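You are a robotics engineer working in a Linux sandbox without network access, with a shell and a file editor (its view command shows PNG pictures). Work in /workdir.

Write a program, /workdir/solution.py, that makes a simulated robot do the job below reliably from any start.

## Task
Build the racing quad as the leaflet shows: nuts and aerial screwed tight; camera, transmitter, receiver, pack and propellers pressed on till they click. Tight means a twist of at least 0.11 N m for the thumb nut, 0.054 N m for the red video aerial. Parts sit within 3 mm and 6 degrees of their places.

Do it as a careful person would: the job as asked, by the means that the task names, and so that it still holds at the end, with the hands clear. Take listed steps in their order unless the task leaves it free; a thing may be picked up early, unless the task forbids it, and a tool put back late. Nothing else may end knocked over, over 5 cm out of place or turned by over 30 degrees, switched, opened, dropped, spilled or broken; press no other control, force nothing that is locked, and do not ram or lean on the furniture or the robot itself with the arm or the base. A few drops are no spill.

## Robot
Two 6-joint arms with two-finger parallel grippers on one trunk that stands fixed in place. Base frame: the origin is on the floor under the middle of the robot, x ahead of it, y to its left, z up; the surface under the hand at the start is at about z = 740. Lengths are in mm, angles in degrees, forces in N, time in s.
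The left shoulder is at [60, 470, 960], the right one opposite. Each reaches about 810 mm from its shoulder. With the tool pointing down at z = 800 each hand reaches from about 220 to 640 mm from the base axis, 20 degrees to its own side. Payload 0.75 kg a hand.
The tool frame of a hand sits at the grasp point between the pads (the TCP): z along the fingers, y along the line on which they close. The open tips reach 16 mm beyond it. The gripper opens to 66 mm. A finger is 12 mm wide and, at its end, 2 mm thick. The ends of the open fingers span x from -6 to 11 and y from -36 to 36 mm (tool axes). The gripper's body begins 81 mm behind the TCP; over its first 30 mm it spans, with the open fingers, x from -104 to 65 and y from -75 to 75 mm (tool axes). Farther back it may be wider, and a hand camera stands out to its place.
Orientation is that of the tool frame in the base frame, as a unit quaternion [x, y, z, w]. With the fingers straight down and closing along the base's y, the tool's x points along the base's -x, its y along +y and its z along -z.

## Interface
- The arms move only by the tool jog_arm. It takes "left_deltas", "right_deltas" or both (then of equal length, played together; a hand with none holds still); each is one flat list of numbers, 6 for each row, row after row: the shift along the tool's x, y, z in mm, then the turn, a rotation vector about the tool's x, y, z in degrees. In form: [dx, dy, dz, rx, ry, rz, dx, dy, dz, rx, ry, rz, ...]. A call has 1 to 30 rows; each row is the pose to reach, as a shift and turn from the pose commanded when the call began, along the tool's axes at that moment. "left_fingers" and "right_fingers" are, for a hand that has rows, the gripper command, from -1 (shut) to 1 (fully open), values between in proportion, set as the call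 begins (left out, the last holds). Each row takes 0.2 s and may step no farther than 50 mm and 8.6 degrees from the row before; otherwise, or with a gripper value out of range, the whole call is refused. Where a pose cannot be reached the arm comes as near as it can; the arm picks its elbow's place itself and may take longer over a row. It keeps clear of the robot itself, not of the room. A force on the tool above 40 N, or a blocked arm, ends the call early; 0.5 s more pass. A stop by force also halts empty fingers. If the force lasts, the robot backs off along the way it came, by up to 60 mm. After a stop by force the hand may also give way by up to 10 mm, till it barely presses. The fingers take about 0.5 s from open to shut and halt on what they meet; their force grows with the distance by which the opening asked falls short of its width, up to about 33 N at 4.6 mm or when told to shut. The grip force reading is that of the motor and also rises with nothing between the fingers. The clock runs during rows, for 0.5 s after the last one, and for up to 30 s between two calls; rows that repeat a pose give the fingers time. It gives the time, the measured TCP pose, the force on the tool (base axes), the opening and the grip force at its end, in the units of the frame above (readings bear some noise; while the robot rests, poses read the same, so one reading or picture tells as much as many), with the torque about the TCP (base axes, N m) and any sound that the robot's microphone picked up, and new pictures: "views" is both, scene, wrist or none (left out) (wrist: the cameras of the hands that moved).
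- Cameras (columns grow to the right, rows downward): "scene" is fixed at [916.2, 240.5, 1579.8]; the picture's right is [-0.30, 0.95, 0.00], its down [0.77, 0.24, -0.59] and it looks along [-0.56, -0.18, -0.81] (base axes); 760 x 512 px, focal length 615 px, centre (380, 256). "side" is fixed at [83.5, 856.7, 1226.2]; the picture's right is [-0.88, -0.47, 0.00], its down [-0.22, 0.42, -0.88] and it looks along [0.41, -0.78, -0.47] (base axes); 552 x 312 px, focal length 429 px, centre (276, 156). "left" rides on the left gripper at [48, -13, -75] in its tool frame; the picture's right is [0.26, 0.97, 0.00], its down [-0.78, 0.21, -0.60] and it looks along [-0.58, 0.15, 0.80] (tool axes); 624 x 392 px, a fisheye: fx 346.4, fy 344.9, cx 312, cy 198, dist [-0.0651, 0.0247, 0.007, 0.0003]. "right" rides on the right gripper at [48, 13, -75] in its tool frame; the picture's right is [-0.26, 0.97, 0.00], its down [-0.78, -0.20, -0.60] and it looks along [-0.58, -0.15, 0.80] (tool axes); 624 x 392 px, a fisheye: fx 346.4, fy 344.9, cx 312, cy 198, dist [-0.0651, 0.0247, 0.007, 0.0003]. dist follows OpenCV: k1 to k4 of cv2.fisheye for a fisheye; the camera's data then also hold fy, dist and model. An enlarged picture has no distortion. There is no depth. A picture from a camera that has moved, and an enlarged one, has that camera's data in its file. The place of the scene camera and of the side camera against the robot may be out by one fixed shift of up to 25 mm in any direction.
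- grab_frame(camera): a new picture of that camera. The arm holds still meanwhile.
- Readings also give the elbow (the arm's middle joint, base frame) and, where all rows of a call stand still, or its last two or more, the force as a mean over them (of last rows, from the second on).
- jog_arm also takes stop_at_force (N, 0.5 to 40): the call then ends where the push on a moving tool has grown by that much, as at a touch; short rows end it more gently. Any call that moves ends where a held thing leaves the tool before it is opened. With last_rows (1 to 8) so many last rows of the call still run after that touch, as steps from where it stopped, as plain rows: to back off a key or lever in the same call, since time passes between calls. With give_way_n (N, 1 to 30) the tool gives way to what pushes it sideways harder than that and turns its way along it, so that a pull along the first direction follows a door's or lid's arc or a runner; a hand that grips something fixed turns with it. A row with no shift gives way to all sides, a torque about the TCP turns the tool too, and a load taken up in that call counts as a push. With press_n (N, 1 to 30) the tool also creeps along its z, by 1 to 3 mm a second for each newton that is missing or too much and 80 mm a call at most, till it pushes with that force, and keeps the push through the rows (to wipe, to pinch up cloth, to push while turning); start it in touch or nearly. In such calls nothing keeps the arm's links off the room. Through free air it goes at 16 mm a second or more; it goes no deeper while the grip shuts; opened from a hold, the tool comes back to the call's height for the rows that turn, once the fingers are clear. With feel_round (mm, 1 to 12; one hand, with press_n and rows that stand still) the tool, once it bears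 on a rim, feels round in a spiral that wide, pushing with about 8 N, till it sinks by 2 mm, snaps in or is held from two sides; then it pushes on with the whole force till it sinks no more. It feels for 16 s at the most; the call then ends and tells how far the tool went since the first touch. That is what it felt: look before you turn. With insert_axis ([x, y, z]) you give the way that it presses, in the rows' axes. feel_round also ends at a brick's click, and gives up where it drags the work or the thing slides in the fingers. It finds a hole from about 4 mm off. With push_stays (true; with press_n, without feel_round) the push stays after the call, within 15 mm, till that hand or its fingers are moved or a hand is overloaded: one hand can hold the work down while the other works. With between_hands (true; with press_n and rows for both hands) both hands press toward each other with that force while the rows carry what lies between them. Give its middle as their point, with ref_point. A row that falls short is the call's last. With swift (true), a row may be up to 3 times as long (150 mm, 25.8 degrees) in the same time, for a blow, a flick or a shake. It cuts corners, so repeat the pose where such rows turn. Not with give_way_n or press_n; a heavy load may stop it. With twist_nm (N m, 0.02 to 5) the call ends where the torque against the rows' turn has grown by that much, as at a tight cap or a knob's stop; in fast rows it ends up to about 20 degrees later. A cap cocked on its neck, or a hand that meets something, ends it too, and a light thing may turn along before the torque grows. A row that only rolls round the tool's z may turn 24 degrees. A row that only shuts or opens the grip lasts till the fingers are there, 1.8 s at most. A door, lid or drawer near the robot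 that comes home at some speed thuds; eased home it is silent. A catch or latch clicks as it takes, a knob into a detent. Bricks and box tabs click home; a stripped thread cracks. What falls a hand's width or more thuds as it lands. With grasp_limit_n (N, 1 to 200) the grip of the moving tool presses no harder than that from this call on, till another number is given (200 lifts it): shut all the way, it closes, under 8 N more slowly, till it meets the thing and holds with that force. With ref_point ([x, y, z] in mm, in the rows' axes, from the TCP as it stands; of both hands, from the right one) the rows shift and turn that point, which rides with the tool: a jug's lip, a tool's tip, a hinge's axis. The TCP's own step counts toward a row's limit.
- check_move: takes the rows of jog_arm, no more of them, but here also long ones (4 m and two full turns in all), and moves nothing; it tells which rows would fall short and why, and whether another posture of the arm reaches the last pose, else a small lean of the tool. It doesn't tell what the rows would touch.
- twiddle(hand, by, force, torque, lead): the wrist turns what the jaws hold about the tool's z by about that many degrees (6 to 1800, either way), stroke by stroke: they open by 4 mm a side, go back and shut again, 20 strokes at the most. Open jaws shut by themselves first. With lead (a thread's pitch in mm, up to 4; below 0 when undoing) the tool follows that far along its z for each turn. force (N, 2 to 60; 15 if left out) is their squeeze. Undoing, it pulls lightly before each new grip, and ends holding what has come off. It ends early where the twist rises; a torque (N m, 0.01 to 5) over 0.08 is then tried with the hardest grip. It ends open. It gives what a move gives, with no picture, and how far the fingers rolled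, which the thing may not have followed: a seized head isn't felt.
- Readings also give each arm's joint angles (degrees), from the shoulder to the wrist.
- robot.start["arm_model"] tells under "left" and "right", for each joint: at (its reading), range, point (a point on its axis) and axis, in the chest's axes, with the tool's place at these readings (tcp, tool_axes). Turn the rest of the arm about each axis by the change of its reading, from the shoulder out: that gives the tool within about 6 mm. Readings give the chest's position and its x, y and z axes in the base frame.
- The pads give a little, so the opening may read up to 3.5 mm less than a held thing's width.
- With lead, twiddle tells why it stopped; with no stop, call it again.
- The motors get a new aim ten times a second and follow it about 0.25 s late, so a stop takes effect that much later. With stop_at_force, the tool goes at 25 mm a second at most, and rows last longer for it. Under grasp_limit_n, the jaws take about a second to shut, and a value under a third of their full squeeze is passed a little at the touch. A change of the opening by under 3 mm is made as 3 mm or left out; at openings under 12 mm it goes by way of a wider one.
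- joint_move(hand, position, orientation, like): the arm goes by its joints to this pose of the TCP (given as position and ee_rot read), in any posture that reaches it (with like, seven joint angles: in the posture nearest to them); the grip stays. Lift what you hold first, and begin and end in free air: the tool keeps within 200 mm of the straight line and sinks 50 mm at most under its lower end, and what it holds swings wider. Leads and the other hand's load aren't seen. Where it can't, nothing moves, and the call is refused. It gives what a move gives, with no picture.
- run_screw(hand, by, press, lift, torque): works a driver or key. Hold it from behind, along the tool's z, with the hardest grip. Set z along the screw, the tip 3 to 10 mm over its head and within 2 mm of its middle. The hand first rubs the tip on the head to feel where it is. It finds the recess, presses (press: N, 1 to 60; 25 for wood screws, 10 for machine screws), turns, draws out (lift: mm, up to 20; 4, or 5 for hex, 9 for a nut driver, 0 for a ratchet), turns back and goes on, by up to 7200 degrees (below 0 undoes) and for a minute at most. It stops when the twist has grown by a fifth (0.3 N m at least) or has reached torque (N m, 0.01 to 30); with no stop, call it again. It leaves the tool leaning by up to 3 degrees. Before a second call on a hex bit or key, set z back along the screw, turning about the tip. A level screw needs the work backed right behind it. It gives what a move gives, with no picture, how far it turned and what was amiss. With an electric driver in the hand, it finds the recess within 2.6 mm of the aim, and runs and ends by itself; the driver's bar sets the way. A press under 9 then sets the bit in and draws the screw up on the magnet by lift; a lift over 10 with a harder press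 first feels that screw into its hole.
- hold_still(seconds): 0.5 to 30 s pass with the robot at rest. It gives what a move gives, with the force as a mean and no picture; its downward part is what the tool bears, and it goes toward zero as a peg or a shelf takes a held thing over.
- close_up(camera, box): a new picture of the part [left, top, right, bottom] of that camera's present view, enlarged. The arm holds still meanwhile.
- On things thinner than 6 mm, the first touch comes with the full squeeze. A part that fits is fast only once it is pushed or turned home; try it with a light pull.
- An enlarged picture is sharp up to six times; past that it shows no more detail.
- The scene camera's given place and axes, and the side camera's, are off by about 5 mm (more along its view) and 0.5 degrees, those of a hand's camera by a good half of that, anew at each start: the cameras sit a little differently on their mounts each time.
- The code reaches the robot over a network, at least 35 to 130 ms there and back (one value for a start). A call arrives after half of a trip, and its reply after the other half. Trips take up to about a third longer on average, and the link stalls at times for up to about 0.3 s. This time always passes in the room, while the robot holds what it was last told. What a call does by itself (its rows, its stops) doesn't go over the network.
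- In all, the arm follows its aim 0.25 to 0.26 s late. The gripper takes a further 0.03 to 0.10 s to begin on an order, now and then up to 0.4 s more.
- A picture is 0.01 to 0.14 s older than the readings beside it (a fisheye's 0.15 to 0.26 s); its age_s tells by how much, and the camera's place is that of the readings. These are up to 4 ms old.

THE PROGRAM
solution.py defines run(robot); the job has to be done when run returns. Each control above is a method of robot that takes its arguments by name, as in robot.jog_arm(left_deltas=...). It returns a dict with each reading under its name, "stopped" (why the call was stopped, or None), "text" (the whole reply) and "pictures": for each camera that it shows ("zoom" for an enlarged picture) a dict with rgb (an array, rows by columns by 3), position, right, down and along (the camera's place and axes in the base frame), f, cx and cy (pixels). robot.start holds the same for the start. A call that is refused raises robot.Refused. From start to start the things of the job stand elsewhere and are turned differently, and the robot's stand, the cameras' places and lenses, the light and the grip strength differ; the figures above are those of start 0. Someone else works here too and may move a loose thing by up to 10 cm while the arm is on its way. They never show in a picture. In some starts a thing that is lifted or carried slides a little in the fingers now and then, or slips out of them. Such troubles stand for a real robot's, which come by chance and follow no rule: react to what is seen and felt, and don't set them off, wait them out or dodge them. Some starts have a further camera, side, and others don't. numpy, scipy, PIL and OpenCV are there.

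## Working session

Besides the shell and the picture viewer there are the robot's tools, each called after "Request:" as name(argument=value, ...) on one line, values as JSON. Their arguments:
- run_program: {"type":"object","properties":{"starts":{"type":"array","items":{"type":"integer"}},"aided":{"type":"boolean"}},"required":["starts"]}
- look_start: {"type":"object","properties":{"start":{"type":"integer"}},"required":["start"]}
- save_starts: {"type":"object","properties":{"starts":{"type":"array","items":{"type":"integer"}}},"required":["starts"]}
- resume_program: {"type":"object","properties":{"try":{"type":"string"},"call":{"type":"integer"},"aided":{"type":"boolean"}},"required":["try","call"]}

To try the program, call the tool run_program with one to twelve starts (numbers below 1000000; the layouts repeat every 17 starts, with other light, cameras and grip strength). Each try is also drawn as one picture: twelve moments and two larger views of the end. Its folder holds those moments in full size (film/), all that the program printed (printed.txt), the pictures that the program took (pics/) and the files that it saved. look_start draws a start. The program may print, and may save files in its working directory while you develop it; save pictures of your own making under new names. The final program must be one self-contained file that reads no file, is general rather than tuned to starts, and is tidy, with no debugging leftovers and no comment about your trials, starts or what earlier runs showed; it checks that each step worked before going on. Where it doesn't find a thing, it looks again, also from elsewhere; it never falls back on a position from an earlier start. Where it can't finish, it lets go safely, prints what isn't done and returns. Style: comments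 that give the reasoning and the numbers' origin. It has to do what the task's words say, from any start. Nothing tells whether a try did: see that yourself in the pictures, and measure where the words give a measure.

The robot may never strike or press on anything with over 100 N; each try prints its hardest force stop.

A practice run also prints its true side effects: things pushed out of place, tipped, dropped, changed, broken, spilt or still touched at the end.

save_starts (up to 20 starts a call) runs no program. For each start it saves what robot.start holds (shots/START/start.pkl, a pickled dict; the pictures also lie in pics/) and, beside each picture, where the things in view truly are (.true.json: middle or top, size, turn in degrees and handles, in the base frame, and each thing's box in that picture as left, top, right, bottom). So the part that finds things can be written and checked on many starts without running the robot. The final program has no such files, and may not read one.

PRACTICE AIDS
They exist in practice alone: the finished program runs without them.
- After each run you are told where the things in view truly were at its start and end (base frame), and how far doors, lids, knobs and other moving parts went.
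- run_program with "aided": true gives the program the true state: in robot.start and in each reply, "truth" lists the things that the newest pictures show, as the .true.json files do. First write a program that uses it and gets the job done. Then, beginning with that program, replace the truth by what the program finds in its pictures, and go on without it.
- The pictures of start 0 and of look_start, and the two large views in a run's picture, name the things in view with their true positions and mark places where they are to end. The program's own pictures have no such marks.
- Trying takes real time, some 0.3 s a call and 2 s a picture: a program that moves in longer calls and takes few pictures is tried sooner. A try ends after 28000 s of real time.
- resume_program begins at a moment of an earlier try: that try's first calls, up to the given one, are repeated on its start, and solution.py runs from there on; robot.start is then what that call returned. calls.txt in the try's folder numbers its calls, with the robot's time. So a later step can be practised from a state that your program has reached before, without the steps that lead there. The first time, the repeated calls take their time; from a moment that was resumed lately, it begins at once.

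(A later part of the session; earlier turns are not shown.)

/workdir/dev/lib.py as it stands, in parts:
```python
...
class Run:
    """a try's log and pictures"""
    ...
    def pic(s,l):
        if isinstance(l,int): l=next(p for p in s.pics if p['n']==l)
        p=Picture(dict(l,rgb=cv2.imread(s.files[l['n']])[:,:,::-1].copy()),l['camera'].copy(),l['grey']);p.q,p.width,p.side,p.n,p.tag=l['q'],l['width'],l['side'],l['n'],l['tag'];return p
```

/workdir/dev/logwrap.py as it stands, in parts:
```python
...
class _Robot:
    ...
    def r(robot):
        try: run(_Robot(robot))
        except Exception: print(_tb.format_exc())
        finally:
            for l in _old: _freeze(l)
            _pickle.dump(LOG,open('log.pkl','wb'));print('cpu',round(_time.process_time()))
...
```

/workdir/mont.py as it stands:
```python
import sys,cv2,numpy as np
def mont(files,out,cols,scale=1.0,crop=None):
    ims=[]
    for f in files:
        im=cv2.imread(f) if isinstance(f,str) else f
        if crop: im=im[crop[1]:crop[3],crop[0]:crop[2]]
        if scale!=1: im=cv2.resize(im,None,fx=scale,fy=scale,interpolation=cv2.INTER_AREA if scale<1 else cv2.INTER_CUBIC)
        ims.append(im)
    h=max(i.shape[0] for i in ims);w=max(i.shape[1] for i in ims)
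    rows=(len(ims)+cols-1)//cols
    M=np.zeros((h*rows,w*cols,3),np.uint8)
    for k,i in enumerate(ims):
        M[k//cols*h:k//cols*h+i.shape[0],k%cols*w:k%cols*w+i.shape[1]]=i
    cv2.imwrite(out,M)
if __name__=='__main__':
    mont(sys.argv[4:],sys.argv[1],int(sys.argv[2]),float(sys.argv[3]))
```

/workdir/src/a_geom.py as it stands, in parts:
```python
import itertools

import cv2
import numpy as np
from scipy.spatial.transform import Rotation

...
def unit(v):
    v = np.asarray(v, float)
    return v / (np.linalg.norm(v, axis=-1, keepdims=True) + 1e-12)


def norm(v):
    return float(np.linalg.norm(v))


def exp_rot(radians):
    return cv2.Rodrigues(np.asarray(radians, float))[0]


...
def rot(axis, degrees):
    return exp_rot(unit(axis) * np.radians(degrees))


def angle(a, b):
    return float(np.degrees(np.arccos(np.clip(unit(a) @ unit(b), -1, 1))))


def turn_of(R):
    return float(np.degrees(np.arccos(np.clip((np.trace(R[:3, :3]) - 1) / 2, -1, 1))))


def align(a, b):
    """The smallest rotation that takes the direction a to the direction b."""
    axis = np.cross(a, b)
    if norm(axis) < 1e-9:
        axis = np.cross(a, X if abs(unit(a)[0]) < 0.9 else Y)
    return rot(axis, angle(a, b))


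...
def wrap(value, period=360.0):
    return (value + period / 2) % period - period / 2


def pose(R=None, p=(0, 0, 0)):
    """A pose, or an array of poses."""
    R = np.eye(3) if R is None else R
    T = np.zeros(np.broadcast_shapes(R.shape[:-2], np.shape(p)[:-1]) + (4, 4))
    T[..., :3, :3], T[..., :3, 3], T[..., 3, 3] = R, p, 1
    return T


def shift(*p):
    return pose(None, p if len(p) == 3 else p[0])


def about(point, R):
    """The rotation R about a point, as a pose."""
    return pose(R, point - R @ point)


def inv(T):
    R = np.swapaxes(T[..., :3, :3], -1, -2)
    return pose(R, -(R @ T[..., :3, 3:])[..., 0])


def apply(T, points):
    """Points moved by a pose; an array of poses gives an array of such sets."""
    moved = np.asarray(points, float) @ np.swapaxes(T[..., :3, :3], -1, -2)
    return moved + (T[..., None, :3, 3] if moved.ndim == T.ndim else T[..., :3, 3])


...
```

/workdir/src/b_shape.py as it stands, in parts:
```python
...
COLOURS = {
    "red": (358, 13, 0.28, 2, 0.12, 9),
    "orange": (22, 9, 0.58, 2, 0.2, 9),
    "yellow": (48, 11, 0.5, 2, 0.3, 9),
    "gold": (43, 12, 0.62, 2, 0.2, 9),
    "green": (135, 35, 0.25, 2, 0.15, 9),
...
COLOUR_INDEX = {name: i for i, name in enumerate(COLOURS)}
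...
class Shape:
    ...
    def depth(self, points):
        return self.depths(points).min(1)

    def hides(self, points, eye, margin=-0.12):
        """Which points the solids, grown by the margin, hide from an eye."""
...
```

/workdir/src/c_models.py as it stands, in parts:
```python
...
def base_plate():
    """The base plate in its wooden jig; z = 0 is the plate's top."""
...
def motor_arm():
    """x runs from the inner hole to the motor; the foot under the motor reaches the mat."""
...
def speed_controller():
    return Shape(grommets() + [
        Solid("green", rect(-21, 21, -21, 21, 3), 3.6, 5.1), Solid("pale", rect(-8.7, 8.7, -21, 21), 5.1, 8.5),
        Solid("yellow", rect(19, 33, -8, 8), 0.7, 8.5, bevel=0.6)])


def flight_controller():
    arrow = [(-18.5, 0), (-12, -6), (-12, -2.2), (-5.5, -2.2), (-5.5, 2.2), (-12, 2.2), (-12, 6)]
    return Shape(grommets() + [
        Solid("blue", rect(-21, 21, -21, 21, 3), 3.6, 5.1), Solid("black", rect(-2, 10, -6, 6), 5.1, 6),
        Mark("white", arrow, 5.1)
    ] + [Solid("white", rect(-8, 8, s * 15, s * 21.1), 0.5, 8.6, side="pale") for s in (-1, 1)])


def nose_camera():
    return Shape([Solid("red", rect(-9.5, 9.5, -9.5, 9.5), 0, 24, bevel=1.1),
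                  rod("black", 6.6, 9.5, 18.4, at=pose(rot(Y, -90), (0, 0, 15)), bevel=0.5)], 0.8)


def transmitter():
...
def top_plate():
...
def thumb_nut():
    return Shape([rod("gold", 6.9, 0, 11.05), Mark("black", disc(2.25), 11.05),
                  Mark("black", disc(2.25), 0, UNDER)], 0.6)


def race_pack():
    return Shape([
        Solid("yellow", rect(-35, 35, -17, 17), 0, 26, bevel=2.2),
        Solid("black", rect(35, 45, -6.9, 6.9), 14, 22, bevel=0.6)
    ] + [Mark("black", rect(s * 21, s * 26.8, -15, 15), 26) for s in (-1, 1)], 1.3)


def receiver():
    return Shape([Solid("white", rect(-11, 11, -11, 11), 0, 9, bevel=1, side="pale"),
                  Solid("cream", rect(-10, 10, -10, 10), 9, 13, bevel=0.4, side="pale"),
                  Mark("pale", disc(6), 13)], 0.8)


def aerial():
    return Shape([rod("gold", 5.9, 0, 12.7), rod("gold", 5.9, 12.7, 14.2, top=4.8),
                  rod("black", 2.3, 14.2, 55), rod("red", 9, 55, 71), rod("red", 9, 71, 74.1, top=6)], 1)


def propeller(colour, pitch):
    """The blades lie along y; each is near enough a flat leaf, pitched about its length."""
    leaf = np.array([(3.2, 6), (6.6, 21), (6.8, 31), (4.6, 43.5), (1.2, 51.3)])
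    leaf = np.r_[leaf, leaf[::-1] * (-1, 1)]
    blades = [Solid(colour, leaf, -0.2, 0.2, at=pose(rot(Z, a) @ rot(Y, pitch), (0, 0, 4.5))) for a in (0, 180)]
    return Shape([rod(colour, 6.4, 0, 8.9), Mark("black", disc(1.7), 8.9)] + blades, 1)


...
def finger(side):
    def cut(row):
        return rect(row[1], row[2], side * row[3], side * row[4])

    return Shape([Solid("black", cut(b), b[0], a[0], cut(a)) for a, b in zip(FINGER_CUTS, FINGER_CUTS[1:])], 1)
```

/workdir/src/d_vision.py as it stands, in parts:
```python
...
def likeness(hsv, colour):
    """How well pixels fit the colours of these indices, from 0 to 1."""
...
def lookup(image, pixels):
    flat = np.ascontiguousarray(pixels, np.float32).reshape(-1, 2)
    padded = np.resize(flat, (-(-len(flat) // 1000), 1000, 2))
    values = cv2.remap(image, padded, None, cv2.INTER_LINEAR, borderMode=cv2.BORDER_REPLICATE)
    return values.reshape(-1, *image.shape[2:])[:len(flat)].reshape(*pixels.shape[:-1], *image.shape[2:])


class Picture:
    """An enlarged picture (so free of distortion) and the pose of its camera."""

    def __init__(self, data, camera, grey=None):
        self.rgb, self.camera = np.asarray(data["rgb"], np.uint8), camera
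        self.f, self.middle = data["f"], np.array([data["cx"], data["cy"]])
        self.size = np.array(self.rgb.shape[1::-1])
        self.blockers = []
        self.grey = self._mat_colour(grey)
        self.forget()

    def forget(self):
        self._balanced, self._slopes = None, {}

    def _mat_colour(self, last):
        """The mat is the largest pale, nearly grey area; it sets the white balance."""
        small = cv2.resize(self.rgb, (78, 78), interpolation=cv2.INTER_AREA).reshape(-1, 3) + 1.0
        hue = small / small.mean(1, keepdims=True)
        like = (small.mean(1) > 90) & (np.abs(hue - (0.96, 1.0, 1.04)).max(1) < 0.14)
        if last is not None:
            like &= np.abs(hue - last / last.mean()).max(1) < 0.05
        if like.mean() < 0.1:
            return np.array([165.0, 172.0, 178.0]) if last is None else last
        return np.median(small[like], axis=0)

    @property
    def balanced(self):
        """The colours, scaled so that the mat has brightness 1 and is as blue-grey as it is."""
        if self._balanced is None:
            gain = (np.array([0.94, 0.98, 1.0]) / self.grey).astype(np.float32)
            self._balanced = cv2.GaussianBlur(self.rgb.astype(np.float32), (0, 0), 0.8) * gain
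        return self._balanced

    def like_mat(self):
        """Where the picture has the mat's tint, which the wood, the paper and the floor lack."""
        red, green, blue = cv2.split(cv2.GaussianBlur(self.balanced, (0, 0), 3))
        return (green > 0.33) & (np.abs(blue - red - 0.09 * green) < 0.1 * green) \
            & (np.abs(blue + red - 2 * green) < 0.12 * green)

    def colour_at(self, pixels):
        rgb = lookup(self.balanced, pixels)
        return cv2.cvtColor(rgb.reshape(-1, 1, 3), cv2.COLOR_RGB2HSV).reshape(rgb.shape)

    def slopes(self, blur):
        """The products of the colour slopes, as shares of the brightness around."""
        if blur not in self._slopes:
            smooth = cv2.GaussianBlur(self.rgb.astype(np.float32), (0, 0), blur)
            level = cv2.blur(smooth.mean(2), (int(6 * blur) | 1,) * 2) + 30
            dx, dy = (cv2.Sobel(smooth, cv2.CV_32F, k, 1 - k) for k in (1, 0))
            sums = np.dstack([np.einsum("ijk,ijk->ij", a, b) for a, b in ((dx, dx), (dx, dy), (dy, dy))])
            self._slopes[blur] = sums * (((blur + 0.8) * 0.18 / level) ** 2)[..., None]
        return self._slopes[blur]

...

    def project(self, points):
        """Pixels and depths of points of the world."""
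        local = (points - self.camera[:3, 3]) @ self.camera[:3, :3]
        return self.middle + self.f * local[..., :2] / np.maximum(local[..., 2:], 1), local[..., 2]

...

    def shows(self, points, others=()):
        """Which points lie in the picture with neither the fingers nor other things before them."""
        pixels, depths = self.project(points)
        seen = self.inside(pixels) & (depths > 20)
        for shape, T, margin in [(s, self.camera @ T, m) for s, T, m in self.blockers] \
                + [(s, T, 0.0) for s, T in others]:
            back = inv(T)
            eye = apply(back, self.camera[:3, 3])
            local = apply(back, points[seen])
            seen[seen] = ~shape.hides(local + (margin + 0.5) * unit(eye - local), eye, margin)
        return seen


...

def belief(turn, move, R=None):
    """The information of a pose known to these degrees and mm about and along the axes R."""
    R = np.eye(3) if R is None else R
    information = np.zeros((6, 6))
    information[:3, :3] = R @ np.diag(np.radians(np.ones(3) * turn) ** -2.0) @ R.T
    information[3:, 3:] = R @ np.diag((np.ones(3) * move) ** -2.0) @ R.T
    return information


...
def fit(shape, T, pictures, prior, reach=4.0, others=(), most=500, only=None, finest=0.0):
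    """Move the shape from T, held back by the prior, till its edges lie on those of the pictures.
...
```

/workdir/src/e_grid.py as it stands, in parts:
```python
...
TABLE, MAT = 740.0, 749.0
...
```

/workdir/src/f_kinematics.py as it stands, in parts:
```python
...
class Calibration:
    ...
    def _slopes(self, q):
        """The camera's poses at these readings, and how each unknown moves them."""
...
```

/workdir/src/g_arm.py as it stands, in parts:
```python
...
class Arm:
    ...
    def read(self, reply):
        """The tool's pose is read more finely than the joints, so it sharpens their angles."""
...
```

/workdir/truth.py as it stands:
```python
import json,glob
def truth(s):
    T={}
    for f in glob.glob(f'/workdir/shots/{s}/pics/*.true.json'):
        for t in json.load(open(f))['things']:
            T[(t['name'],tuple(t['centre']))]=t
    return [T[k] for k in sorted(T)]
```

View /workdir/pics/m.png

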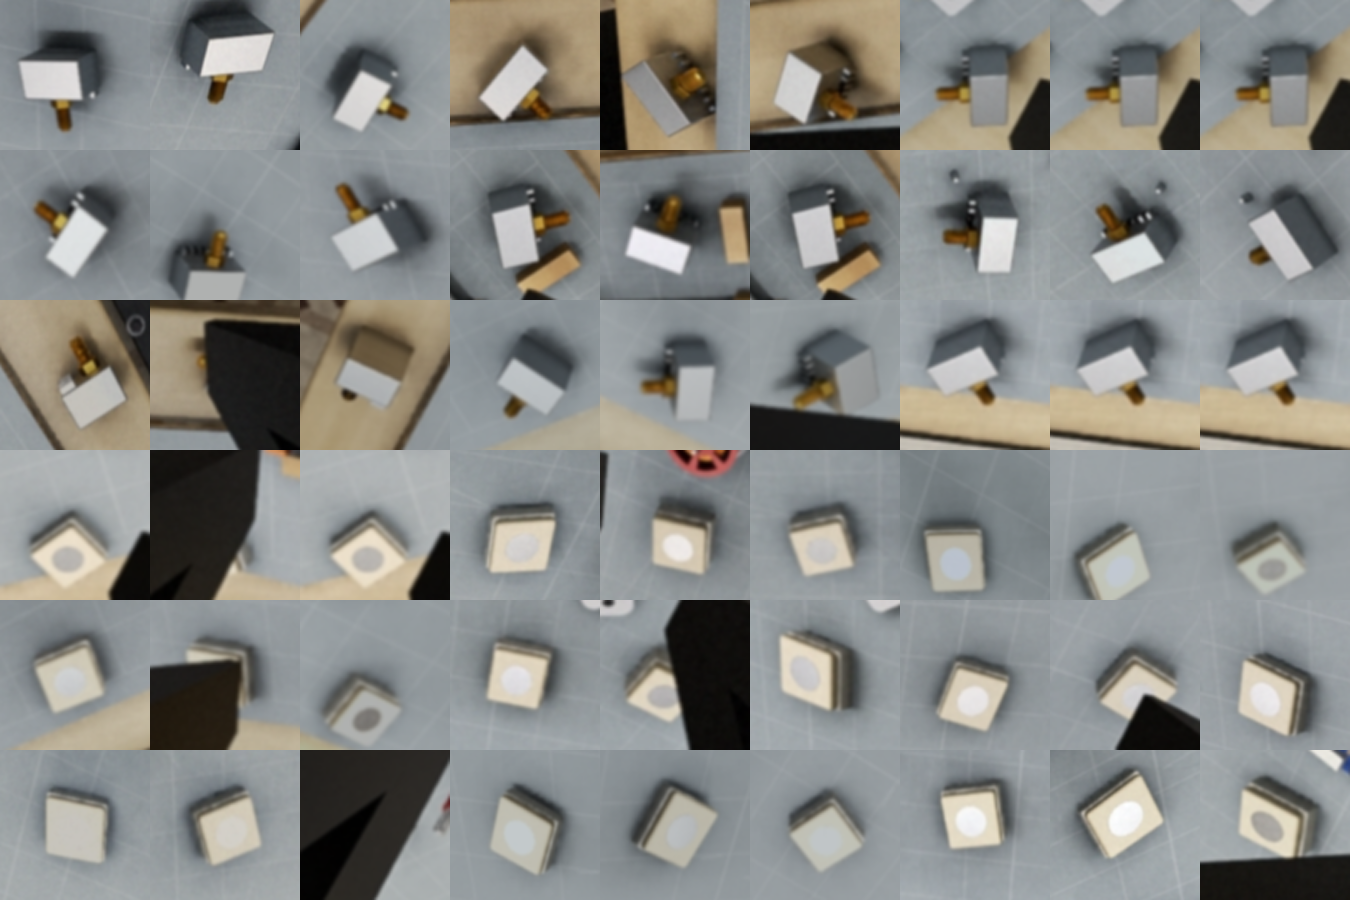

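```bash
cd /workdir && python3 - <<'E'
s=open('src/d_vision.py').read()
s=s.replace('''    """An enlarged picture (so free of distortion) and the pose of its camera."""

''','''    """An enlarged picture (so free of distortion) and the pose of its camera."""

    RECENT = collections.deque()        # only the pictures used last keep their large working copies

''')
s=s.replace('''        self.grey = self._mat_colour(grey)
        self.forget()

    def forget(self):
        self._balanced, self._slopes = None, {}
''','''        self.grey = self._mat_colour(grey)
        self._copies = {}

    def _kept(self, name, make):
        if self in self.RECENT:
            self.RECENT.remove(self)
        self.RECENT.append(self)
        if len(self.RECENT) > 4:
            self.RECENT.popleft()._copies.clear()
        if name not in self._copies:
            self._copies[name] = make()
        return self._copies[name]
''')
s=s.replace('''        if self._balanced is None:
            gain = (np.array([0.94, 0.98, 1.0]) / self.grey).astype(np.float32)
            self._balanced = cv2.GaussianBlur(self.rgb.astype(np.float32), (0, 0), 0.8) * gain
        return self._balanced
''','''        gain = (np.array([0.94, 0.98, 1.0]) / self.grey).astype(np.float32)
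        return self._kept("balanced", lambda: cv2.GaussianBlur(self.rgb.astype(np.float32), (0, 0), 0.8) * gain)
''')
a=s.index('    def slopes(self, blur):');b=s.index('    def project(self, points):')
s=s[:a]+'''    def _slopes(self, blur):
        """The products of the colour slopes, as shares of the brightness around."""
        smooth = cv2.GaussianBlur(self.rgb.astype(np.float32), (0, 0), blur)
        level = cv2.blur(smooth.mean(2), (int(6 * blur) | 1,) * 2) + 30
        dx, dy = (cv2.Sobel(smooth, cv2.CV_32F, k, 1 - k) for k in (1, 0))
        sums = np.dstack([np.einsum("ijk,ijk->ij", a, b) for a, b in ((dx, dx), (dx, dy), (dy, dy))])
        return sums * (((blur + 0.8) * 0.18 / level) ** 2)[..., None]

    def edge_strength(self, pixels, normals, blur):
        """The step of colour across lines with these normals, less that along them."""
        xx, xy, yy = np.moveaxis(lookup(self._kept(blur, lambda: self._slopes(blur)), pixels), -1, 0)
        nx, ny = normals[..., 0], normals[..., 1]
        across = xx * nx * nx + 2 * xy * nx * ny + yy * ny * ny
        return np.sqrt(np.maximum(across - 3 * (xx + yy - across), 0))

'''+s[b:]
s=s.replace('''    def shows(self, points, others=()):''','''    def open_view(self, others=()):
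        """A mask of the pixels that neither the fingers nor the other things cover."""
        mask = np.ones(self.size[::-1], np.uint8)
        for shape, T in [(s, self.camera @ T) for s, T, _ in self.blockers] + list(others):
            for solid in shape.solids:
                pixels, depths = self.project(apply(T, solid.vertices))
                if depths.min() > 2:
                    cv2.fillConvexPoly(mask, cv2.convexHull(pixels.astype(np.int32)), 0)
        return cv2.erode(mask, np.ones((7, 7), np.uint8))

    def shows(self, points, others=()):''')
open('src/d_vision.py','w').write(s)
s=open('src/a_geom.py').read()
s=s.replace('import itertools\n','import collections\nimport itertools\n').replace('from scipy.spatial.transform','from scipy.spatial import ConvexHull\nfrom scipy.spatial.transform')
open('src/a_geom.py','w').write(s)
E
cat > src/h_find.py <<'E'
# ============================================================================
# Finding things.  Pictures from several sides are laid over each other, level
# by level, so that colours and edges add up where they truly are.  Each way in
# which a part can lie is tried against that, and the best tries are then fitted.
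# ============================================================================
HUES = ("red", "orange", "yellow", "gold", "green", "blue", "purple", "wood", "cream", "white", "carbon", "black")
WAYS = 6                                # level edges are told apart in steps of 30 degrees


class Kind:
    """A kind of part.  'turns' is how often it looks alike in a turn about its z; 0 if round."""

    def __init__(self, name, shape, telltale, balance, turns=1, grips=()):
        self.name, self.shape, self.turns, self.grips = name, shape, turns, grips
        self.telltale, self.balance = HUES.index(telltale), np.array(balance, float)
        self.rests = self._rests()
        self.templates = [self._template(rest) for rest in self.rests]

    def _rests(self):
        """The poses in which it lies still: on each face of its hull that its weight falls within."""
        planes = ConvexHull(self.shape.vertices - self.balance).equations
        feet = -planes[:, :3] * planes[:, 3:]
        planes = planes[(feet @ planes[:, :3].T + planes[:, 3]).max(1) < 0.02]
        downs = []
        for plane in planes[np.argsort(-planes[:, 3])]:
            if all(self.tilt_between(plane[:3], down) > 25 for down in downs):
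                downs.append(plane[:3])
        return [self.grounded(align(down, -Z)) for down in sorted(downs, key=lambda down: down[2])]

    def tilt_between(self, a, b):
        """The angle between two directions of the part, as far as it can be told."""
        if not self.turns:
            return abs(angle(a, Z) - angle(b, Z))
        return min(angle(rot(Z, k * 360 / self.turns) @ a, b) for k in range(self.turns))

    def grounded(self, R):
        """The pose, so turned, that has its balance over the origin and its lowest point at z = 0."""
        x, y, _ = R @ self.balance
        return pose(R, (-x, -y, -(self.shape.vertices @ R[2]).min()))

    def apart(self, A, B):
        """The mm between two poses, with their difference in turn counted at the part's rim."""
        R = A[:3, :3].T @ B[:3, :3]
        turn = min(turn_of(R @ rot(Z, k * 360 / self.turns)) for k in range(self.turns)) \
            if self.turns else angle(R[2], Z)
        return norm(apply(A, self.balance) - apply(B, self.balance)) + np.radians(turn) * self.shape.radius

    def _template(self, rest):
        """What shows from above: points, their colours (-1 on edges), the edges' ways, weights."""
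        shape, up = self.shape, rest[2, :3]
        hues = np.array([HUES.index(name) if name in HUES else -1 for name in COLOURS])[shape.face_colours]
        faces = np.nonzero((shape.face_normals @ up > 0.4) & (hues >= 0))[0]
        faces = faces[~shape.hides(shape.face_points[faces], 900 * up)]
        facing = shape.edge_normals @ up
        edges = np.nonzero((np.abs(shape.edge_along @ up) < 0.5) & np.where(
            shape.edge_sharp | shape.edge_printed, facing.max(0) > 0.4, facing[0] * facing[1] <= 0))[0][:200]
        edges = edges[~shape.hides(shape.edge_points[edges], 900 * up)][:70]
        # A small patch of another colour tells much, so colours count by the root of their area.
        patches = [faces[hues[faces] == hue] for hue in np.unique(hues[faces])]
        shares = np.sqrt([len(patch) for patch in patches])
        patches = [patch[:int(60 * share / shares.sum()) + 1] for patch, share in zip(patches, shares)]
        faces = np.concatenate(patches + [np.zeros(0, int)])
        return dict(points=np.r_[shape.face_points[faces], shape.edge_points[edges]],
                    hues=np.r_[hues[faces], np.full(len(edges), -1)],
                    ways=np.r_[np.zeros((len(faces), 3)), shape.edge_along[edges]],
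                    weights=np.r_[np.full(len(faces), 0.5 / max(len(faces), 1)), np.full(len(edges), 0.5 / len(edges))])


class Volume:
    """For a box over the table: how far the pictures agree on each colour and on level edges."""

    STEP = np.array([2.0, 2.0, 3.0])

    def __init__(self, pictures, low, high, others=(), top=TABLE + 90):
        self.low = np.r_[low, TABLE + 3]
        self.size = ((np.r_[high, top] - self.low) / self.STEP).astype(int) + 1
        nx, ny, nz = self.size
        maps = [self._maps(picture, others) for picture in pictures]
        self.cells = np.zeros((nz, ny, nx, len(HUES) + WAYS + 2), np.uint8)
        for k in range(nz):
            total = np.zeros(self.cells.shape[1:], np.float32)
            for picture, layers in zip(pictures, maps):
                self._add(total, picture, layers, self.low + (0, 0, k * self.STEP[2]))
            self.cells[k] = 255 * total / (total[..., -1:] + 12)
        self.strides = np.array(self.cells.strides[2::-1])

    @staticmethod
    def _maps(picture, others):
        """At half size: the colours, the edges, the bare mat, and last what each pixel counts."""
        pixels = np.dstack(np.meshgrid(*(np.arange(0, n, 2, np.float32) for n in picture.size)))
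        hsv = picture.colour_at(pixels)
        maps = [likeness(hsv, COLOUR_INDEX[name]) for name in HUES]
        rays = picture.rays(pixels)
        reach = (picture.camera[2, 3] - MAT) / np.maximum(-rays[..., 2], 0.05)
        scale = picture.f / np.percentile(reach, 25)
        spread = np.ones((int(1.2 * scale) | 1,) * 2, np.uint8)
        for k in range(WAYS):
            way = rot(Z, k * 180 / WAYS)[:, 0] @ picture.camera[:3, :3]
            along = unit(way[:2] - way[2] * (pixels - picture.middle) / picture.f)
            strength = picture.edge_strength(pixels, along[..., ::-1] * (-1, 1), 1.0 if scale < 3 else 2.0) ** 2
            maps.append(cv2.dilate((strength / (strength + 0.12 ** 2)).astype(np.float32), spread))
        maps += [picture.like_mat()[::2, ::2] * (1 - np.max(maps[len(HUES):], 0)), np.ones_like(maps[0])]
        worth = picture.open_view(others)[::2, ::2] * np.minimum(picture.f / reach / 1.6, 1) ** 2 * unit(rays)[..., 2] ** 2
        maps = (np.dstack(maps) * (255 * worth * (rays[..., 2] < -0.05))[..., None]).astype(np.uint8)
        return [np.ascontiguousarray(maps[..., k:k + 4]) for k in range(0, maps.shape[2], 4)]

    def _add(self, total, picture, layers, origin):
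        """Add a picture to one level, as far as 330 mm from under its camera."""
        eye = picture.camera[:3, 3]
        (x0, y0), (x1, y1) = (np.clip((eye[:2] + d - origin[:2]) // self.STEP[:2], 0, self.size[:2]).astype(int)
                              for d in (-330, 330))
        if x0 == x1 or y0 == y1:
            return
        lens = np.array([[picture.f, 0, picture.middle[0]], [0, picture.f, picture.middle[1]], [0, 0, 2]])
        H = lens @ picture.camera[:3, :3].T @ np.c_[self.STEP * X, self.STEP * Y, origin + self.STEP * (x0, y0, 0) - eye]
        for k, layer in enumerate(layers):
            total[y0:y1, x0:x1, 4 * k:4 * k + 4] += cv2.warpPerspective(
                layer, H, (x1 - x0, y1 - y0), flags=cv2.INTER_LINEAR | cv2.WARP_INVERSE_MAP)

    def level(self, z, channel):
        """The x, y of a level's cells, and what one channel holds there (0 to 1)."""
        places = self.low[:2] + self.STEP[:2] * np.dstack(np.meshgrid(*(np.arange(n) for n in self.size[:2])))
        return places, self.cells[int(round((z - self.low[2]) / self.STEP[2])), :, :, channel] / 255

    def erase(self, shape, T):
        """Take out the columns that a thing stands in, so that it is not found twice."""
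        mask = np.zeros(self.size[1::-1], np.uint8)
        for solid in shape.solids:
            cells = np.rint((apply(T, solid.vertices) - self.low) / self.STEP)[:, :2].astype(np.int32)
            cv2.fillConvexPoly(mask, cv2.convexHull(cells), 1)
        self.cells[:, mask > 0] = 0

    def _index(self, template, T):
        """Where the template's points lie in the cells, for each of these poses."""
        cells = np.rint((apply(T, template["points"]) - self.low) / self.STEP).astype(int)
        cells[..., 2] = np.clip(cells[..., 2], 0, self.size[2] - 1)
        ways = template["ways"] @ np.swapaxes(T[..., :3, :3], -1, -2)
        ways = np.rint(np.arctan2(ways[..., 1], ways[..., 0]) * WAYS / np.pi).astype(int) % WAYS
        return cells @ self.strides + np.where(template["hues"] < 0, len(HUES) + ways, template["hues"])

    def _score(self, template, index):
        return self.cells.take(index, mode="clip") @ template["weights"] / 255

    def _sweep(self, kind, rest, template):
        """The best place for each turn and height, among those that show the telltale colour."""
        told = template["points"][template["hues"] == kind.telltale]
        told = told if len(told) else template["points"][template["hues"] < 0]
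        anchor = apply(rest, told[np.linalg.norm(told - told.mean(0), axis=1).argmin()])
        period = 360 / kind.turns if kind.turns and rest[2, 2] > 0.99 else 1 if rest[2, 2] > 0.99 else 360
        yaws = np.arange(0, period, min(15, 600 / kind.shape.radius))
        tries = []
        for ground in TABLE + np.array([0, 4.5, 9, 13.5, 18]):
            z = min(ground + anchor[2], self.low[2] + self.STEP[2] * (self.size[2] - 1))
            places, shown = self.level(max(z, self.low[2]), kind.telltale)
            places = places[cv2.dilate(shown, np.ones((3, 3))) > 0.3]
            if not len(places):
                continue
            cells = np.rint((places - self.low[:2]) / self.STEP[:2]).astype(int) @ self.strides[:2]
            for yaw in yaws:
                T = pose(rot(Z, yaw), (*self.low[:2], ground)) @ shift(-anchor[0], -anchor[1], 0) @ rest
                scores = self._score(template, cells[:, None] + self._index(template, T))
                tries.append((scores.max(), shift(*(places[scores.argmax()] - self.low[:2]), 0) @ T, template))
        return tries

    def _climb(self, kind, T, template):
        """Better a try by random steps that shrink."""
        rng = np.random.default_rng(0)
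        for size in (1, 1, 0.8, 0.6, 0.45, 0.3):
            steps = size * rng.normal(size=(150, 6)) * (0.14, 0.14, 0.1, 2, 2, 2.5)
            centre = apply(T, kind.balance)
            turns = Rotation.from_rotvec(steps[:, :3]).as_matrix()
            scores = self._score(template, self._index(template, pose(turns, centre + steps[:, 3:] - turns @ centre) @ T))
            best = np.argsort(-scores)[:10]
            step = steps[best].mean(0)
            T = shift(step[3:]) @ about(centre, exp_rot(step[:3])) @ T
        return scores[best].mean(), T

    def guesses(self, kind, count):
        """The likeliest poses of a part of this kind, best first and unlike each other."""
        def distinct(tries, most):
            kept = []
            for one in sorted(tries, key=lambda one: -one[0])[:200]:
                if len(kept) < most and all(kind.apart(one[1], other[1]) > 0.3 * kind.shape.radius + 3 for other in kept):
                    kept.append(one)
            return kept

        tries = [one for pair in zip(kind.rests, kind.templates) for one in self._sweep(kind, *pair)]
        return distinct([self._climb(kind, T, template) for _, T, template in distinct(tries, 3 * count)], count)


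def best_views(pictures, shape, T, count=4):
    """The pictures that show most of a thing, and largest."""
    points = apply(T, shape.face_points[:30])
    worth = [p.shows(points).mean() * min(p.f / norm(points.mean(0) - p.camera[:3, 3]), 5) for p in pictures]
    return [pictures[i] for i in np.argsort(worth)[::-1][:count] if worth[i] > 0.3 * max(worth)]


def find(kind, volume, pictures, others, tries=5):
    """The best fit of a part of this kind that is not one of the others, or None."""
    fits, guesses = [], volume.guesses(kind, tries)
    for score, T in guesses:
        if score > max(0.25, 0.7 * guesses[0][0]):
            near = [(shape, at) for shape, at in others if norm(apply(at, shape.centre) - T[:3, 3]) < 200]
            found = fit(kind.shape, T, best_views(pictures, kind.shape, T), belief(8, 3), 4, near, 300)
            points = apply(found.T, kind.shape.face_points[:100])
            if all((shape.depth(apply(inv(at), points)) < -1).mean() < 0.05 for shape, at in near):
                fits.append(found)
    return max(fits, key=lambda found: found.quality, default=None)


E
python3 - <<'E'
s=open('/workdir/src/d_vision.py').read()
a=s.index('    @property\n    def score(self):');b=s.index('def belief(')
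s=s[:a]+'''    @property
    def quality(self):
        """From 0 to 1; a right pose gets over a half.  Little to go by counts against it."""
        return (0.7 * self.edges + 0.3 * self.colours) * self.length / (self.length + 10)


'''+s[b:]
open('/workdir/src/d_vision.py','w').write(s)
E
cat > src/i_kit.py <<'E'
BASE = Kind("base plate", base_plate(), "carbon", (0, 0, -3))
MOTOR_ARM = Kind("motor arm", motor_arm(), "red", (80, 0, 9))
CONTROLLER = Kind("speed controller", speed_controller(), "green", (2, 0, 4.5))
FLIGHT = Kind("flight controller", flight_controller(), "blue", (0, 0, 4.5))
CAMERA = Kind("camera", nose_camera(), "red", (-1, 0, 12))
TRANSMITTER = Kind("transmitter", transmitter(), "gold", (0.5, 0, 8))
TOP = Kind("top plate", top_plate(), "white", (0, 0, 2))
NUT = Kind("thumb nut", thumb_nut(), "gold", (0, 0, 5.5), 0)
PACK = Kind("pack", race_pack(), "yellow", (0.5, 0, 13))
RECEIVER = Kind("receiver", receiver(), "cream", (0, 0, 6), 4)
AERIAL = Kind("aerial", aerial(), "red", (0, 0, 36), 0)
PURPLE = Kind("purple propeller", propeller("purple", -21), "purple", (0, 0, 4.5), 2)
GREEN = Kind("green propeller", propeller("green", 21), "green", (0, 0, 4.5), 2)
FINGERS = {side: finger(side) for side in (-1, 1)}


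E
cat > /tmp/a.py <<'E'
import time;t=time.time()
exec(open('/workdir/dev/lib.py').read());print(time.time()-t)
for k in (BASE,MOTOR_ARM,CONTROLLER,FLIGHT,CAMERA,TRANSMITTER,TOP,NUT,PACK,RECEIVER,AERIAL,PURPLE):
    print(k.name,[(-r[2,:3]).round(2).tolist() for r in k.rests])
E
python3 /tmp/a.py
```

```text
1.1224651336669922
base plate [[-0.0, -0.0, -1.0], [-0.0, -1.0, -0.0], [-0.0, 1.0, -0.0], [-1.0, -0.0, -0.0], [1.0, -0.0, -0.0], [-0.0, -0.88, 0.47], [0.0, 0.88, 0.47], [0.0, -0.0, 1.0]]
motor arm [[-0.09, -0.0, -1.0], [-0.06, 0.79, -0.61], [-0.06, -0.79, -0.61], [-0.07, -0.99, 0.11], [-0.07, 0.99, 0.11], [-0.17, -0.55, 0.82], [-0.17, 0.55, 0.82], [-0.24, -0.0, 0.97]]
speed controller [[-0.0, -0.0, -1.0], [-0.0, -1.0, -0.0], [-0.0, 1.0, -0.0], [-1.0, -0.0, -0.0], [0.68, -0.73, -0.0], [0.68, 0.73, -0.0], [1.0, -0.0, -0.0], [0.0, -0.0, 1.0]]
flight controller [[-0.0, -0.0, -1.0], [1.0, -0.0, -0.0], [-1.0, -0.0, -0.0], [-0.0, -1.0, -0.0], [-0.0, 1.0, -0.0], [-0.71, -0.71, -0.0], [0.71, 0.71, -0.0], [0.71, -0.71, -0.0], [-0.71, 0.71, -0.0], [0.0, -0.0, 1.0]]
camera [[-0.0, -0.0, -1.0], [-0.69, -0.0, -0.73], [-0.0, 1.0, -0.0], [-0.0, -1.0, -0.0], [1.0, -0.0, -0.0], [-1.0, -0.0, 0.0], [-0.58, -0.49, 0.64], [-0.58, 0.49, 0.64], [0.0, -0.0, 1.0]]
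transmitter [[-0.0, -0.0, -1.0], [1.0, -0.0, -0.0], [-1.0, -0.0, -0.0], [-0.0, 1.0, -0.0], [-0.0, -1.0, -0.0], [0.06, -0.78, 0.63], [0.06, 0.78, 0.63], [-0.64, -0.0, 0.77], [-0.31, 0.47, 0.83], [-0.31, -0.47, 0.83]]
top plate [[-0.0, -0.0, -1.0], [-0.0, 1.0, -0.0], [-0.0, -1.0, -0.0], [1.0, -0.0, -0.0], [-1.0, -0.0, -0.0], [0.0, -0.0, 1.0]]
thumb nut [[-0.0, -0.0, -1.0], [-0.99, 0.13, -0.0], [0.0, -0.0, 1.0]]
pack [[-0.0, -0.0, -1.0], [-0.0, -1.0, -0.0], [-0.0, 1.0, -0.0], [-1.0, -0.0, -0.0], [0.0, -0.0, 1.0]]
receiver [[-0.0, -0.0, -1.0], [-0.0, 1.0, -0.0], [0.0, -0.0, 1.0]]
aerial [[-0.0, -0.0, -1.0], [-0.38, -0.92, -0.06], [0.0, -0.0, 1.0]]
purple propeller [[-0.0, -0.0, -1.0], [-0.0, 1.0, -0.0], [1.0, -0.0, 0.0], [0.0, -0.0, 1.0]]
```

```bash
cd /workdir && python3 - <<'E'
s=open('/workdir/src/h_find.py').read()
a=s.index('    def _rests(self):');b=s.index('    def tilt_between')
s=s[:a]+'''    def _rests(self):
        """The poses in which it lies still: upright, or on a low face of its hull that its weight falls within."""
        planes = ConvexHull(self.shape.vertices - self.balance).equations
        feet = -planes[:, :3] * planes[:, 3:]
        planes = planes[(feet @ planes[:, :3].T + planes[:, 3]).max(1) < 0.02]
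        planes = planes[(planes[:, 3] > 1.6 * planes[:, 3].max() - 2) | (planes[:, 2] < -0.99)]
        downs = []
        for plane in planes[np.argsort(-planes[:, 3])]:
            if all(self.tilt_between(plane[:3], down) > 25 for down in downs):
                downs.append(plane[:3])
        return [self.grounded(align(down, -Z)) for down in sorted(downs, key=lambda down: down[2])]

'''+s[b:]
open('/workdir/src/h_find.py','w').write(s)
s=open('/workdir/dev/lib.py').read()
s=s.replace("l['n'],l['tag'];return p","l['n'],l['tag']\n        if l['blockers']: p.blockers=[(FINGERS[s],T,1.0) for s,T in zip((-1,1),l['blockers'])]\n        return p")
open('/workdir/dev/lib.py','w').write(s)
E
cat > dev/t_find.py <<'E'
exec(open('/workdir/dev/lib.py').read())
from truth import truth
S=pickle.load(open('dev/surveys.pkl','rb'))
OFF=dict(enumerate([(0,100),(50,-100),(-50,0),(0,-50),(-50,0),(0,50),(-50,-100),(-50,-50),(0,50),(50,-50),(0,100),(-50,0),(0,-50),(0,-50),(-50,-100),(50,-50),(0,50)]))
NAMES={'motor arm':'motor arm','speed controller':'speed controller','flight controller':'flight controller','camera':'nose camera','transmitter':'video transmitter','top plate':'top plate','thumb nut':'thumb nut','pack':'yellow race pack','receiver':'satellite receiver','aerial':'red video aerial'}
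def load(lay):
    s=S[lay];r=Run(s['name']);c=np.array(OFF[lay])+(480,0);P=[];found=[]
    for k,h in enumerate(('left','right')):
        Q=[r.pic(l) for l in r.pics if l['tag']=='survey' and l['side']==h]
        for p in Q: p.camera=s['cams'][p.n];p.blockers=[(FINGERS[f],inv(s['mount'][k])@shift(0,f*p.width/2,0),2.) for f in (-1,1)]
        f=find(BASE,Volume(Q,c-130,c+130,top=TABLE+55),Q,[]);found.append(f)
        d=np.round(c/20)*20-f.T[:2,3];d=d-wrap(d,20)
        for p in Q: p.camera=shift(*d,0)@p.camera
        f.T=shift(*d,0)@f.T;P+=Q
    return P,found,c
if __name__=='__main__':
  for lay in map(int,sys.argv[1:]):
    t0=time.time();P,F,c=load(lay);print(lay,'frame',[(f.T[:3,3].round(1),round(f.quality,2)) for f in F],round(time.time()-t0,1));t0=time.time()
    fr=F[0].T;d=np.round(c/20)*20-c;V=Volume(P,fr[:2,3]-(200,470),fr[:2,3]+(220,470));t1=time.time();others=[(BASE.shape,fr)];V.erase(*others[0]);TR=truth(lay);out=[];res=[]
    for kind,n in ((TOP,1),(PACK,1),(PURPLE,2),(GREEN,2),(MOTOR_ARM,4),(AERIAL,1),(FLIGHT,1),(CONTROLLER,1),(CAMERA,1),(TRANSMITTER,1),(NUT,4),(RECEIVER,1)):
      for i in range(n):
        f=find(kind,V,P,others)
        if f is None: out.append(f'{kind.name[:6]} NONE');continue
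        cen=apply(f.T,kind.shape.centre)-[*d,0];tr=[t for t in TR if t['name']==NAMES.get(kind.name)];t=min(tr,key=lambda t:norm(t['centre']-cen),default=None)
        e=norm(t['centre']-cen) if t else 0;et=angle(f.T[:3,2],Z)-t['tilt'] if t else 0
        out.append(f"{kind.name[:6]} {f.quality:.2f}"+(f" !{e:.0f}mm {et:.0f}deg" if e>2.5 or abs(et)>5 else ''));res.append((kind.name,f.T,f.quality))
        if f.quality>.4: others.append((kind.shape,f.T));V.erase(*others[-1])
    print('  ',', '.join(out),round(t1-t0),round(time.time()-t1));pickle.dump((fr,res),open(f'/tmp/found{lay}.pkl','wb'))
E
python3 dev/t_find.py 0 1
```

```text
0 frame [(array([480. , 100.1, 757.7]), np.float64(0.67)), (array([480.1, 100.7, 757.7]), np.float64(0.67))] 4.6
   top pl 0.68, pack 0.66, purple 0.77, purple 0.76, green  0.85, green  0.81, motor  0.68, motor  0.63, motor  0.61, motor  0.64, aerial 0.80, flight 0.57, speed  0.64, camera 0.71, transm 0.36 !241mm 32deg, thumb  0.57 !1mm 178deg, thumb  0.49 !1mm 96deg, thumb  0.62, thumb  0.48 !1mm 177deg, receiv 0.68 5 24
1 frame [(array([ 520.1, -100.4,  757.5]), np.float64(0.66)), (array([520. , -99.7, 757.9]), np.float64(0.66))] 4.2
   top pl 0.77, pack 0.65 !1mm 178deg, purple 0.77, purple 0.74, green  0.80, green  0.79, motor  0.74, motor  0.74, motor  0.64, motor  0.68, aerial 0.72, flight 0.63, speed  0.16 !489mm 15deg, camera 0.83, transm 0.40 !174mm 39deg, thumb  0.49 !1mm 90deg, thumb  0.61 !1mm 178deg, thumb  0.57 !1mm 179deg, thumb  0.27 !168mm 72deg, receiv 0.69 4 23
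```

```bash
cd /workdir && sed -i 's/(CAMERA,1),(TRANSMITTER,1),(NUT,4),(RECEIVER,1)/(CAMERA,1),(NUT,4),(TRANSMITTER,1),(RECEIVER,1)/; s/et=angle(f.T\[:3,2\],Z)-t\[.tilt.\] if t else 0/et=angle(f.T[:3,2],Z)-t["tilt"] if t and kind is not NUT else 0/' dev/t_find.py && (python3 dev/t_find.py 0 1 2 3 4 5 6 7 8 > /tmp/o1 & python3 dev/t_find.py 9 10 11 12 13 14 15 16 > /tmp/o2; wait; cat /tmp/o1 /tmp/o2 | sed 's/np.float64//g; s/array//g; s/  */ /g; s/purple [0-9.]*, purple [0-9.]*, green [0-9.]*, green [0-9.]*, //; s/motor/m/g; s/thumb/n/g')
```

```text
0 frame [(([480. , 100.1, 757.7]), (0.67)), (([480.1, 100.7, 757.7]), (0.67))] 4.3
 top pl 0.68, pack 0.66, m 0.68, m 0.63, m 0.61, m 0.64, aerial 0.80, flight 0.57, speed 0.64, camera 0.71, n 0.57, n 0.49, n 0.62, n 0.48, transm 0.45 !318mm -78deg, receiv 0.68 4 21
1 frame [(([ 520.1, -100.4, 757.5]), (0.66)), (([520. , -99.7, 757.9]), (0.66))] 4.2
 top pl 0.77, pack 0.65 !1mm 178deg, m 0.74, m 0.74, m 0.64, m 0.68, aerial 0.72, flight 0.63, speed 0.16 !489mm 15deg, camera 0.83, n 0.49, n 0.61, n 0.57, n 0.27 !168mm 0deg, transm 0.36 !347mm -76deg, receiv 0.69 4 22
2 frame [(([440.1, -0.1, 757.5]), (0.68)), (([440.1, 0.5, 757.7]), (0.69))] 5.1
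 top pl 0.78, pack 0.71 !1mm 178deg, m 0.70, m 0.66, m 0.65, m 0.62, aerial 0.71, flight 0.60, speed 0.58, camera 0.72, n 0.68, n 0.66, n 0.56, n 0.51 !199mm 0deg, transm 0.37 !12mm 68deg, receiv 0.65 !1mm 7deg 5 24
3 frame [(([480. , -40. , 757.6]), (0.62)), (([480.1, -39.5, 757.6]), (0.68))] 4.8
 top pl 0.71, pack 0.64, m 0.66, m 0.66, m 0.61, m 0.48, aerial 0.73, flight 0.56, speed 0.48, camera 0.75, n 0.35, n 0.35, n 0.35, n 0.35, transm 0.36 !303mm 15deg, receiv 0.64 !1mm 5deg 5 25
4 frame [(([440.2, -0.1, 757.4]), (0.67)), (([440.3, 0.7, 757.2]), (0.67))] 5.0
 top pl 0.77, pack 0.66, m 0.65, m 0.63, m 0.62, m 0.61, aerial 0.68, flight 0.58 !2mm 180deg, speed 0.49, camera 0.78, n 0.49 !118mm 0deg, n 0.52, n 0.49, n 0.43, transm 0.39 !484mm -79deg, receiv 0.66 !1mm 179deg 5 24
5 frame [(([480.1, 39.8, 757.4]), (0.64)), (([480. , 40.5, 757.7]), (0.67))] 5.3
 top pl 0.77, pack 0.62 !1mm 179deg, m 0.65, m 0.61, m 0.60, m 0.55, aerial 0.71, flight 0.57, speed 0.08 !481mm 152deg, camera 0.73, n 0.63, n 0.39, n 0.39, n 0.39, transm 0.43 !248mm -83deg, receiv 0.66 5 23
6 frame [(([ 440.2, -100.3, 757.2]), (0.65)), (([440. , -99.8, 757.8]), (0.62))] 4.7
 top pl 0.76, pack 0.57, m 0.67, m 0.62, m 0.60, m 0.59, aerial 0.69, flight 0.59, speed 0.52, camera 0.57 !4mm -52deg, n 0.58, n 0.41 !116mm 0deg, n 0.49, n 0.43, transm 0.41 !241mm -59deg, receiv 0.61 !1mm 179deg 5 23
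7 frame [(([440.1, -40.3, 757.3]), (0.67)), (([440.1, -39.4, 757.5]), (0.65))] 5.1
 top pl 0.75, pack 0.67, m 0.69, m 0.62, m 0.62, m 0.62, aerial 0.68, flight 0.51, speed 0.59, camera 0.76, n 0.52 !3mm 0deg, n 0.46, n 0.45, n 0.33 !102mm 0deg, transm 0.39 !152mm -74deg, receiv 0.63 !1mm 175deg 5 25
8 frame [(([480.1, 39.9, 757.6]), (0.68)), (([480. , 40.6, 757.4]), (0.67))] 5.1
 top pl 0.72, pack 0.60, m 0.66, m 0.68, m 0.64, m 0.62, aerial 0.69, flight 0.64, speed 0.58, camera 0.75, n 0.65, n 0.53, n 0.49, n 0.49, transm 0.44 !567mm -83deg, receiv 0.68 !1mm 6deg 5 25
9 frame [(([520. , -40. , 757.7]), (0.65)), (([520. , -39.5, 757.7]), (0.69))] 4.5
 top pl 0.66, pack 0.76, m 0.73, m 0.65, m 0.68, m 0.52, aerial 0.34 !13mm 3deg, flight 0.59, speed 0.55, camera 0.72, n 0.47 !31mm 0deg, n 0.68, n 0.65, n 0.37 !200mm 0deg, transm 0.40 !562mm -80deg, receiv 0.69 4 23
10 frame [(([480. , 100.2, 757.9]), (0.68)), (([480. , 100.7, 757.5]), (0.66))] 4.3
 top pl 0.72, pack 0.74, m 0.71, m 0.66, m 0.63, m 0.67, aerial 0.79, flight 0.73, speed 0.58, camera 0.66 !9mm -1deg, n 0.54, n 0.65, n 0.54, n 0.46, transm 0.41 !256mm -72deg, receiv 0.66 !2mm 7deg 5 24
11 frame [(([440.1, -0.2, 757.5]), (0.69)), (([440.2, 0.7, 757.2]), (0.67))] 5.0
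 top pl 0.80, pack 0.69, m 0.66, m 0.63, m 0.62, m 0.62, aerial 0.64, flight 0.58, speed 0.49, camera 0.55 !4mm -2deg, n 0.49, n 0.57, n 0.48 !276mm 0deg, n 0.45, transm 0.35 !10mm 23deg, receiv 0.66 5 24
12 frame [(([480. , -40.1, 757.6]), (0.66)), (([480. , -39.5, 757.6]), (0.68))] 4.6
 top pl 0.74, pack 0.62, m 0.73, m 0.71, m 0.62, m 0.59, aerial 0.72, flight 0.63, speed 0.51, camera 0.80, n 0.54, n 0.33 !85mm 0deg, n 0.33 !85mm 0deg, n 0.33 !85mm 0deg, transm 0.35 !310mm 37deg, receiv 0.65 !1mm 177deg 5 25
13 frame [(([480. , -40.2, 757.4]), (0.64)), (([480.1, -39.6, 757.8]), (0.7))] 4.5
 top pl 0.72, pack 0.76, m 0.66, m 0.65, m 0.64, m 0.61, aerial 0.81, flight 0.58, speed 0.61, camera 0.78, n 0.61, n 0.49, n 0.41, n 0.39, transm 0.37 !583mm -125deg, receiv 0.64 !0mm 177deg 5 25
14 frame [(([ 440.3, -100.7, 754.2]), (0.56)), (([440. , -99.7, 757.6]), (0.6))] 4.7
 top pl 0.75, pack 0.57, m 0.70, m 0.68, m 0.56, m 0.56, aerial 0.67, flight 0.56, speed 0.55, camera 0.76, n 0.55, n 0.48 !144mm 0deg, n 0.50, n 0.35, transm 0.40 !174mm -62deg, receiv 0.67 !1mm 174deg 5 23
15 frame [(([520. , -40.1, 757.6]), (0.63)), (([520. , -39.5, 757.8]), (0.71))] 5.0
 top pl 0.66, pack 0.66, m 0.67, m 0.64, m 0.70, m 0.64, aerial 0.77, flight 0.60, speed 0.47, camera 0.81, n 0.34 !114mm 0deg, n 0.34 !114mm 0deg, n 0.34 !114mm 0deg, n 0.34 !114mm 0deg, transm 0.37 !298mm 21deg, receiv 0.79 5 25
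16 frame [(([480.2, 39.9, 757.7]), (0.69)), (([480.1, 40.4, 757.8]), (0.66))] 5.0
 top pl 0.72, pack 0.66, m 0.69, m 0.66, m 0.64, m 0.67, aerial 0.72, flight 0.65, speed 0.53, camera 0.79, n 0.55, n 0.56, n 0.51, n 0.29 !89mm 0deg, transm 0.36 !98mm 48deg, receiv 0.69 5 25
```

```bash
cd /workdir && cat > /tmp/a.py <<'E'
__name__='x';exec(open('/workdir/dev/t_find.py').read())
ims=[];crops=[]
for lay in (12,15,3):
    P,F,c=load(lay);fr=F[0].T;d=np.round(c/20)*20-c;V=Volume(P,fr[:2,3]-(200,470),fr[:2,3]+(220,470))
    g=V.cells[:8].max(0);e=V.cells[3:7,:,:,len(HUES):len(HUES)+WAYS].max((0,3))
    a=np.dstack([g[...,HUES.index('yellow')],g[...,HUES.index('gold')],g[...,HUES.index('wood')]//2]).transpose(1,0,2)
    ims+=[a,np.dstack([e.T]*3),np.dstack([V.cells[2,:,:,-2].T]*3)]
    for t in truth(lay):
        if t['name']!='thumb nut': continue
        T=shift(np.array(t['centre'])+[*d,-5.5])
        B=best_views(P,NUT.shape,T)
        for p in (B*4)[:4]:
            px,z=p.project(apply(T,(0,0,5.5)));h=int(16*p.f/z);crops.append(cv2.resize(cv2.getRectSubPix(np.clip(p.balanced*160,0,255).astype(np.uint8),(2*h,2*h),tuple(map(float,px)))[:,:,::-1],(88,88),interpolation=cv2.INTER_CUBIC))
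mont(ims,'/tmp/m1.png',3);mont(crops,'/tmp/m2.png',16);mont(['/tmp/m1.png','/tmp/m2.png'],'pics/m.png',1)
im=cv2.imread('pics/m.png');cv2.imwrite('pics/m.png',im[:900])
E
python3 /tmp/a.py
```

```text
(no output)
```

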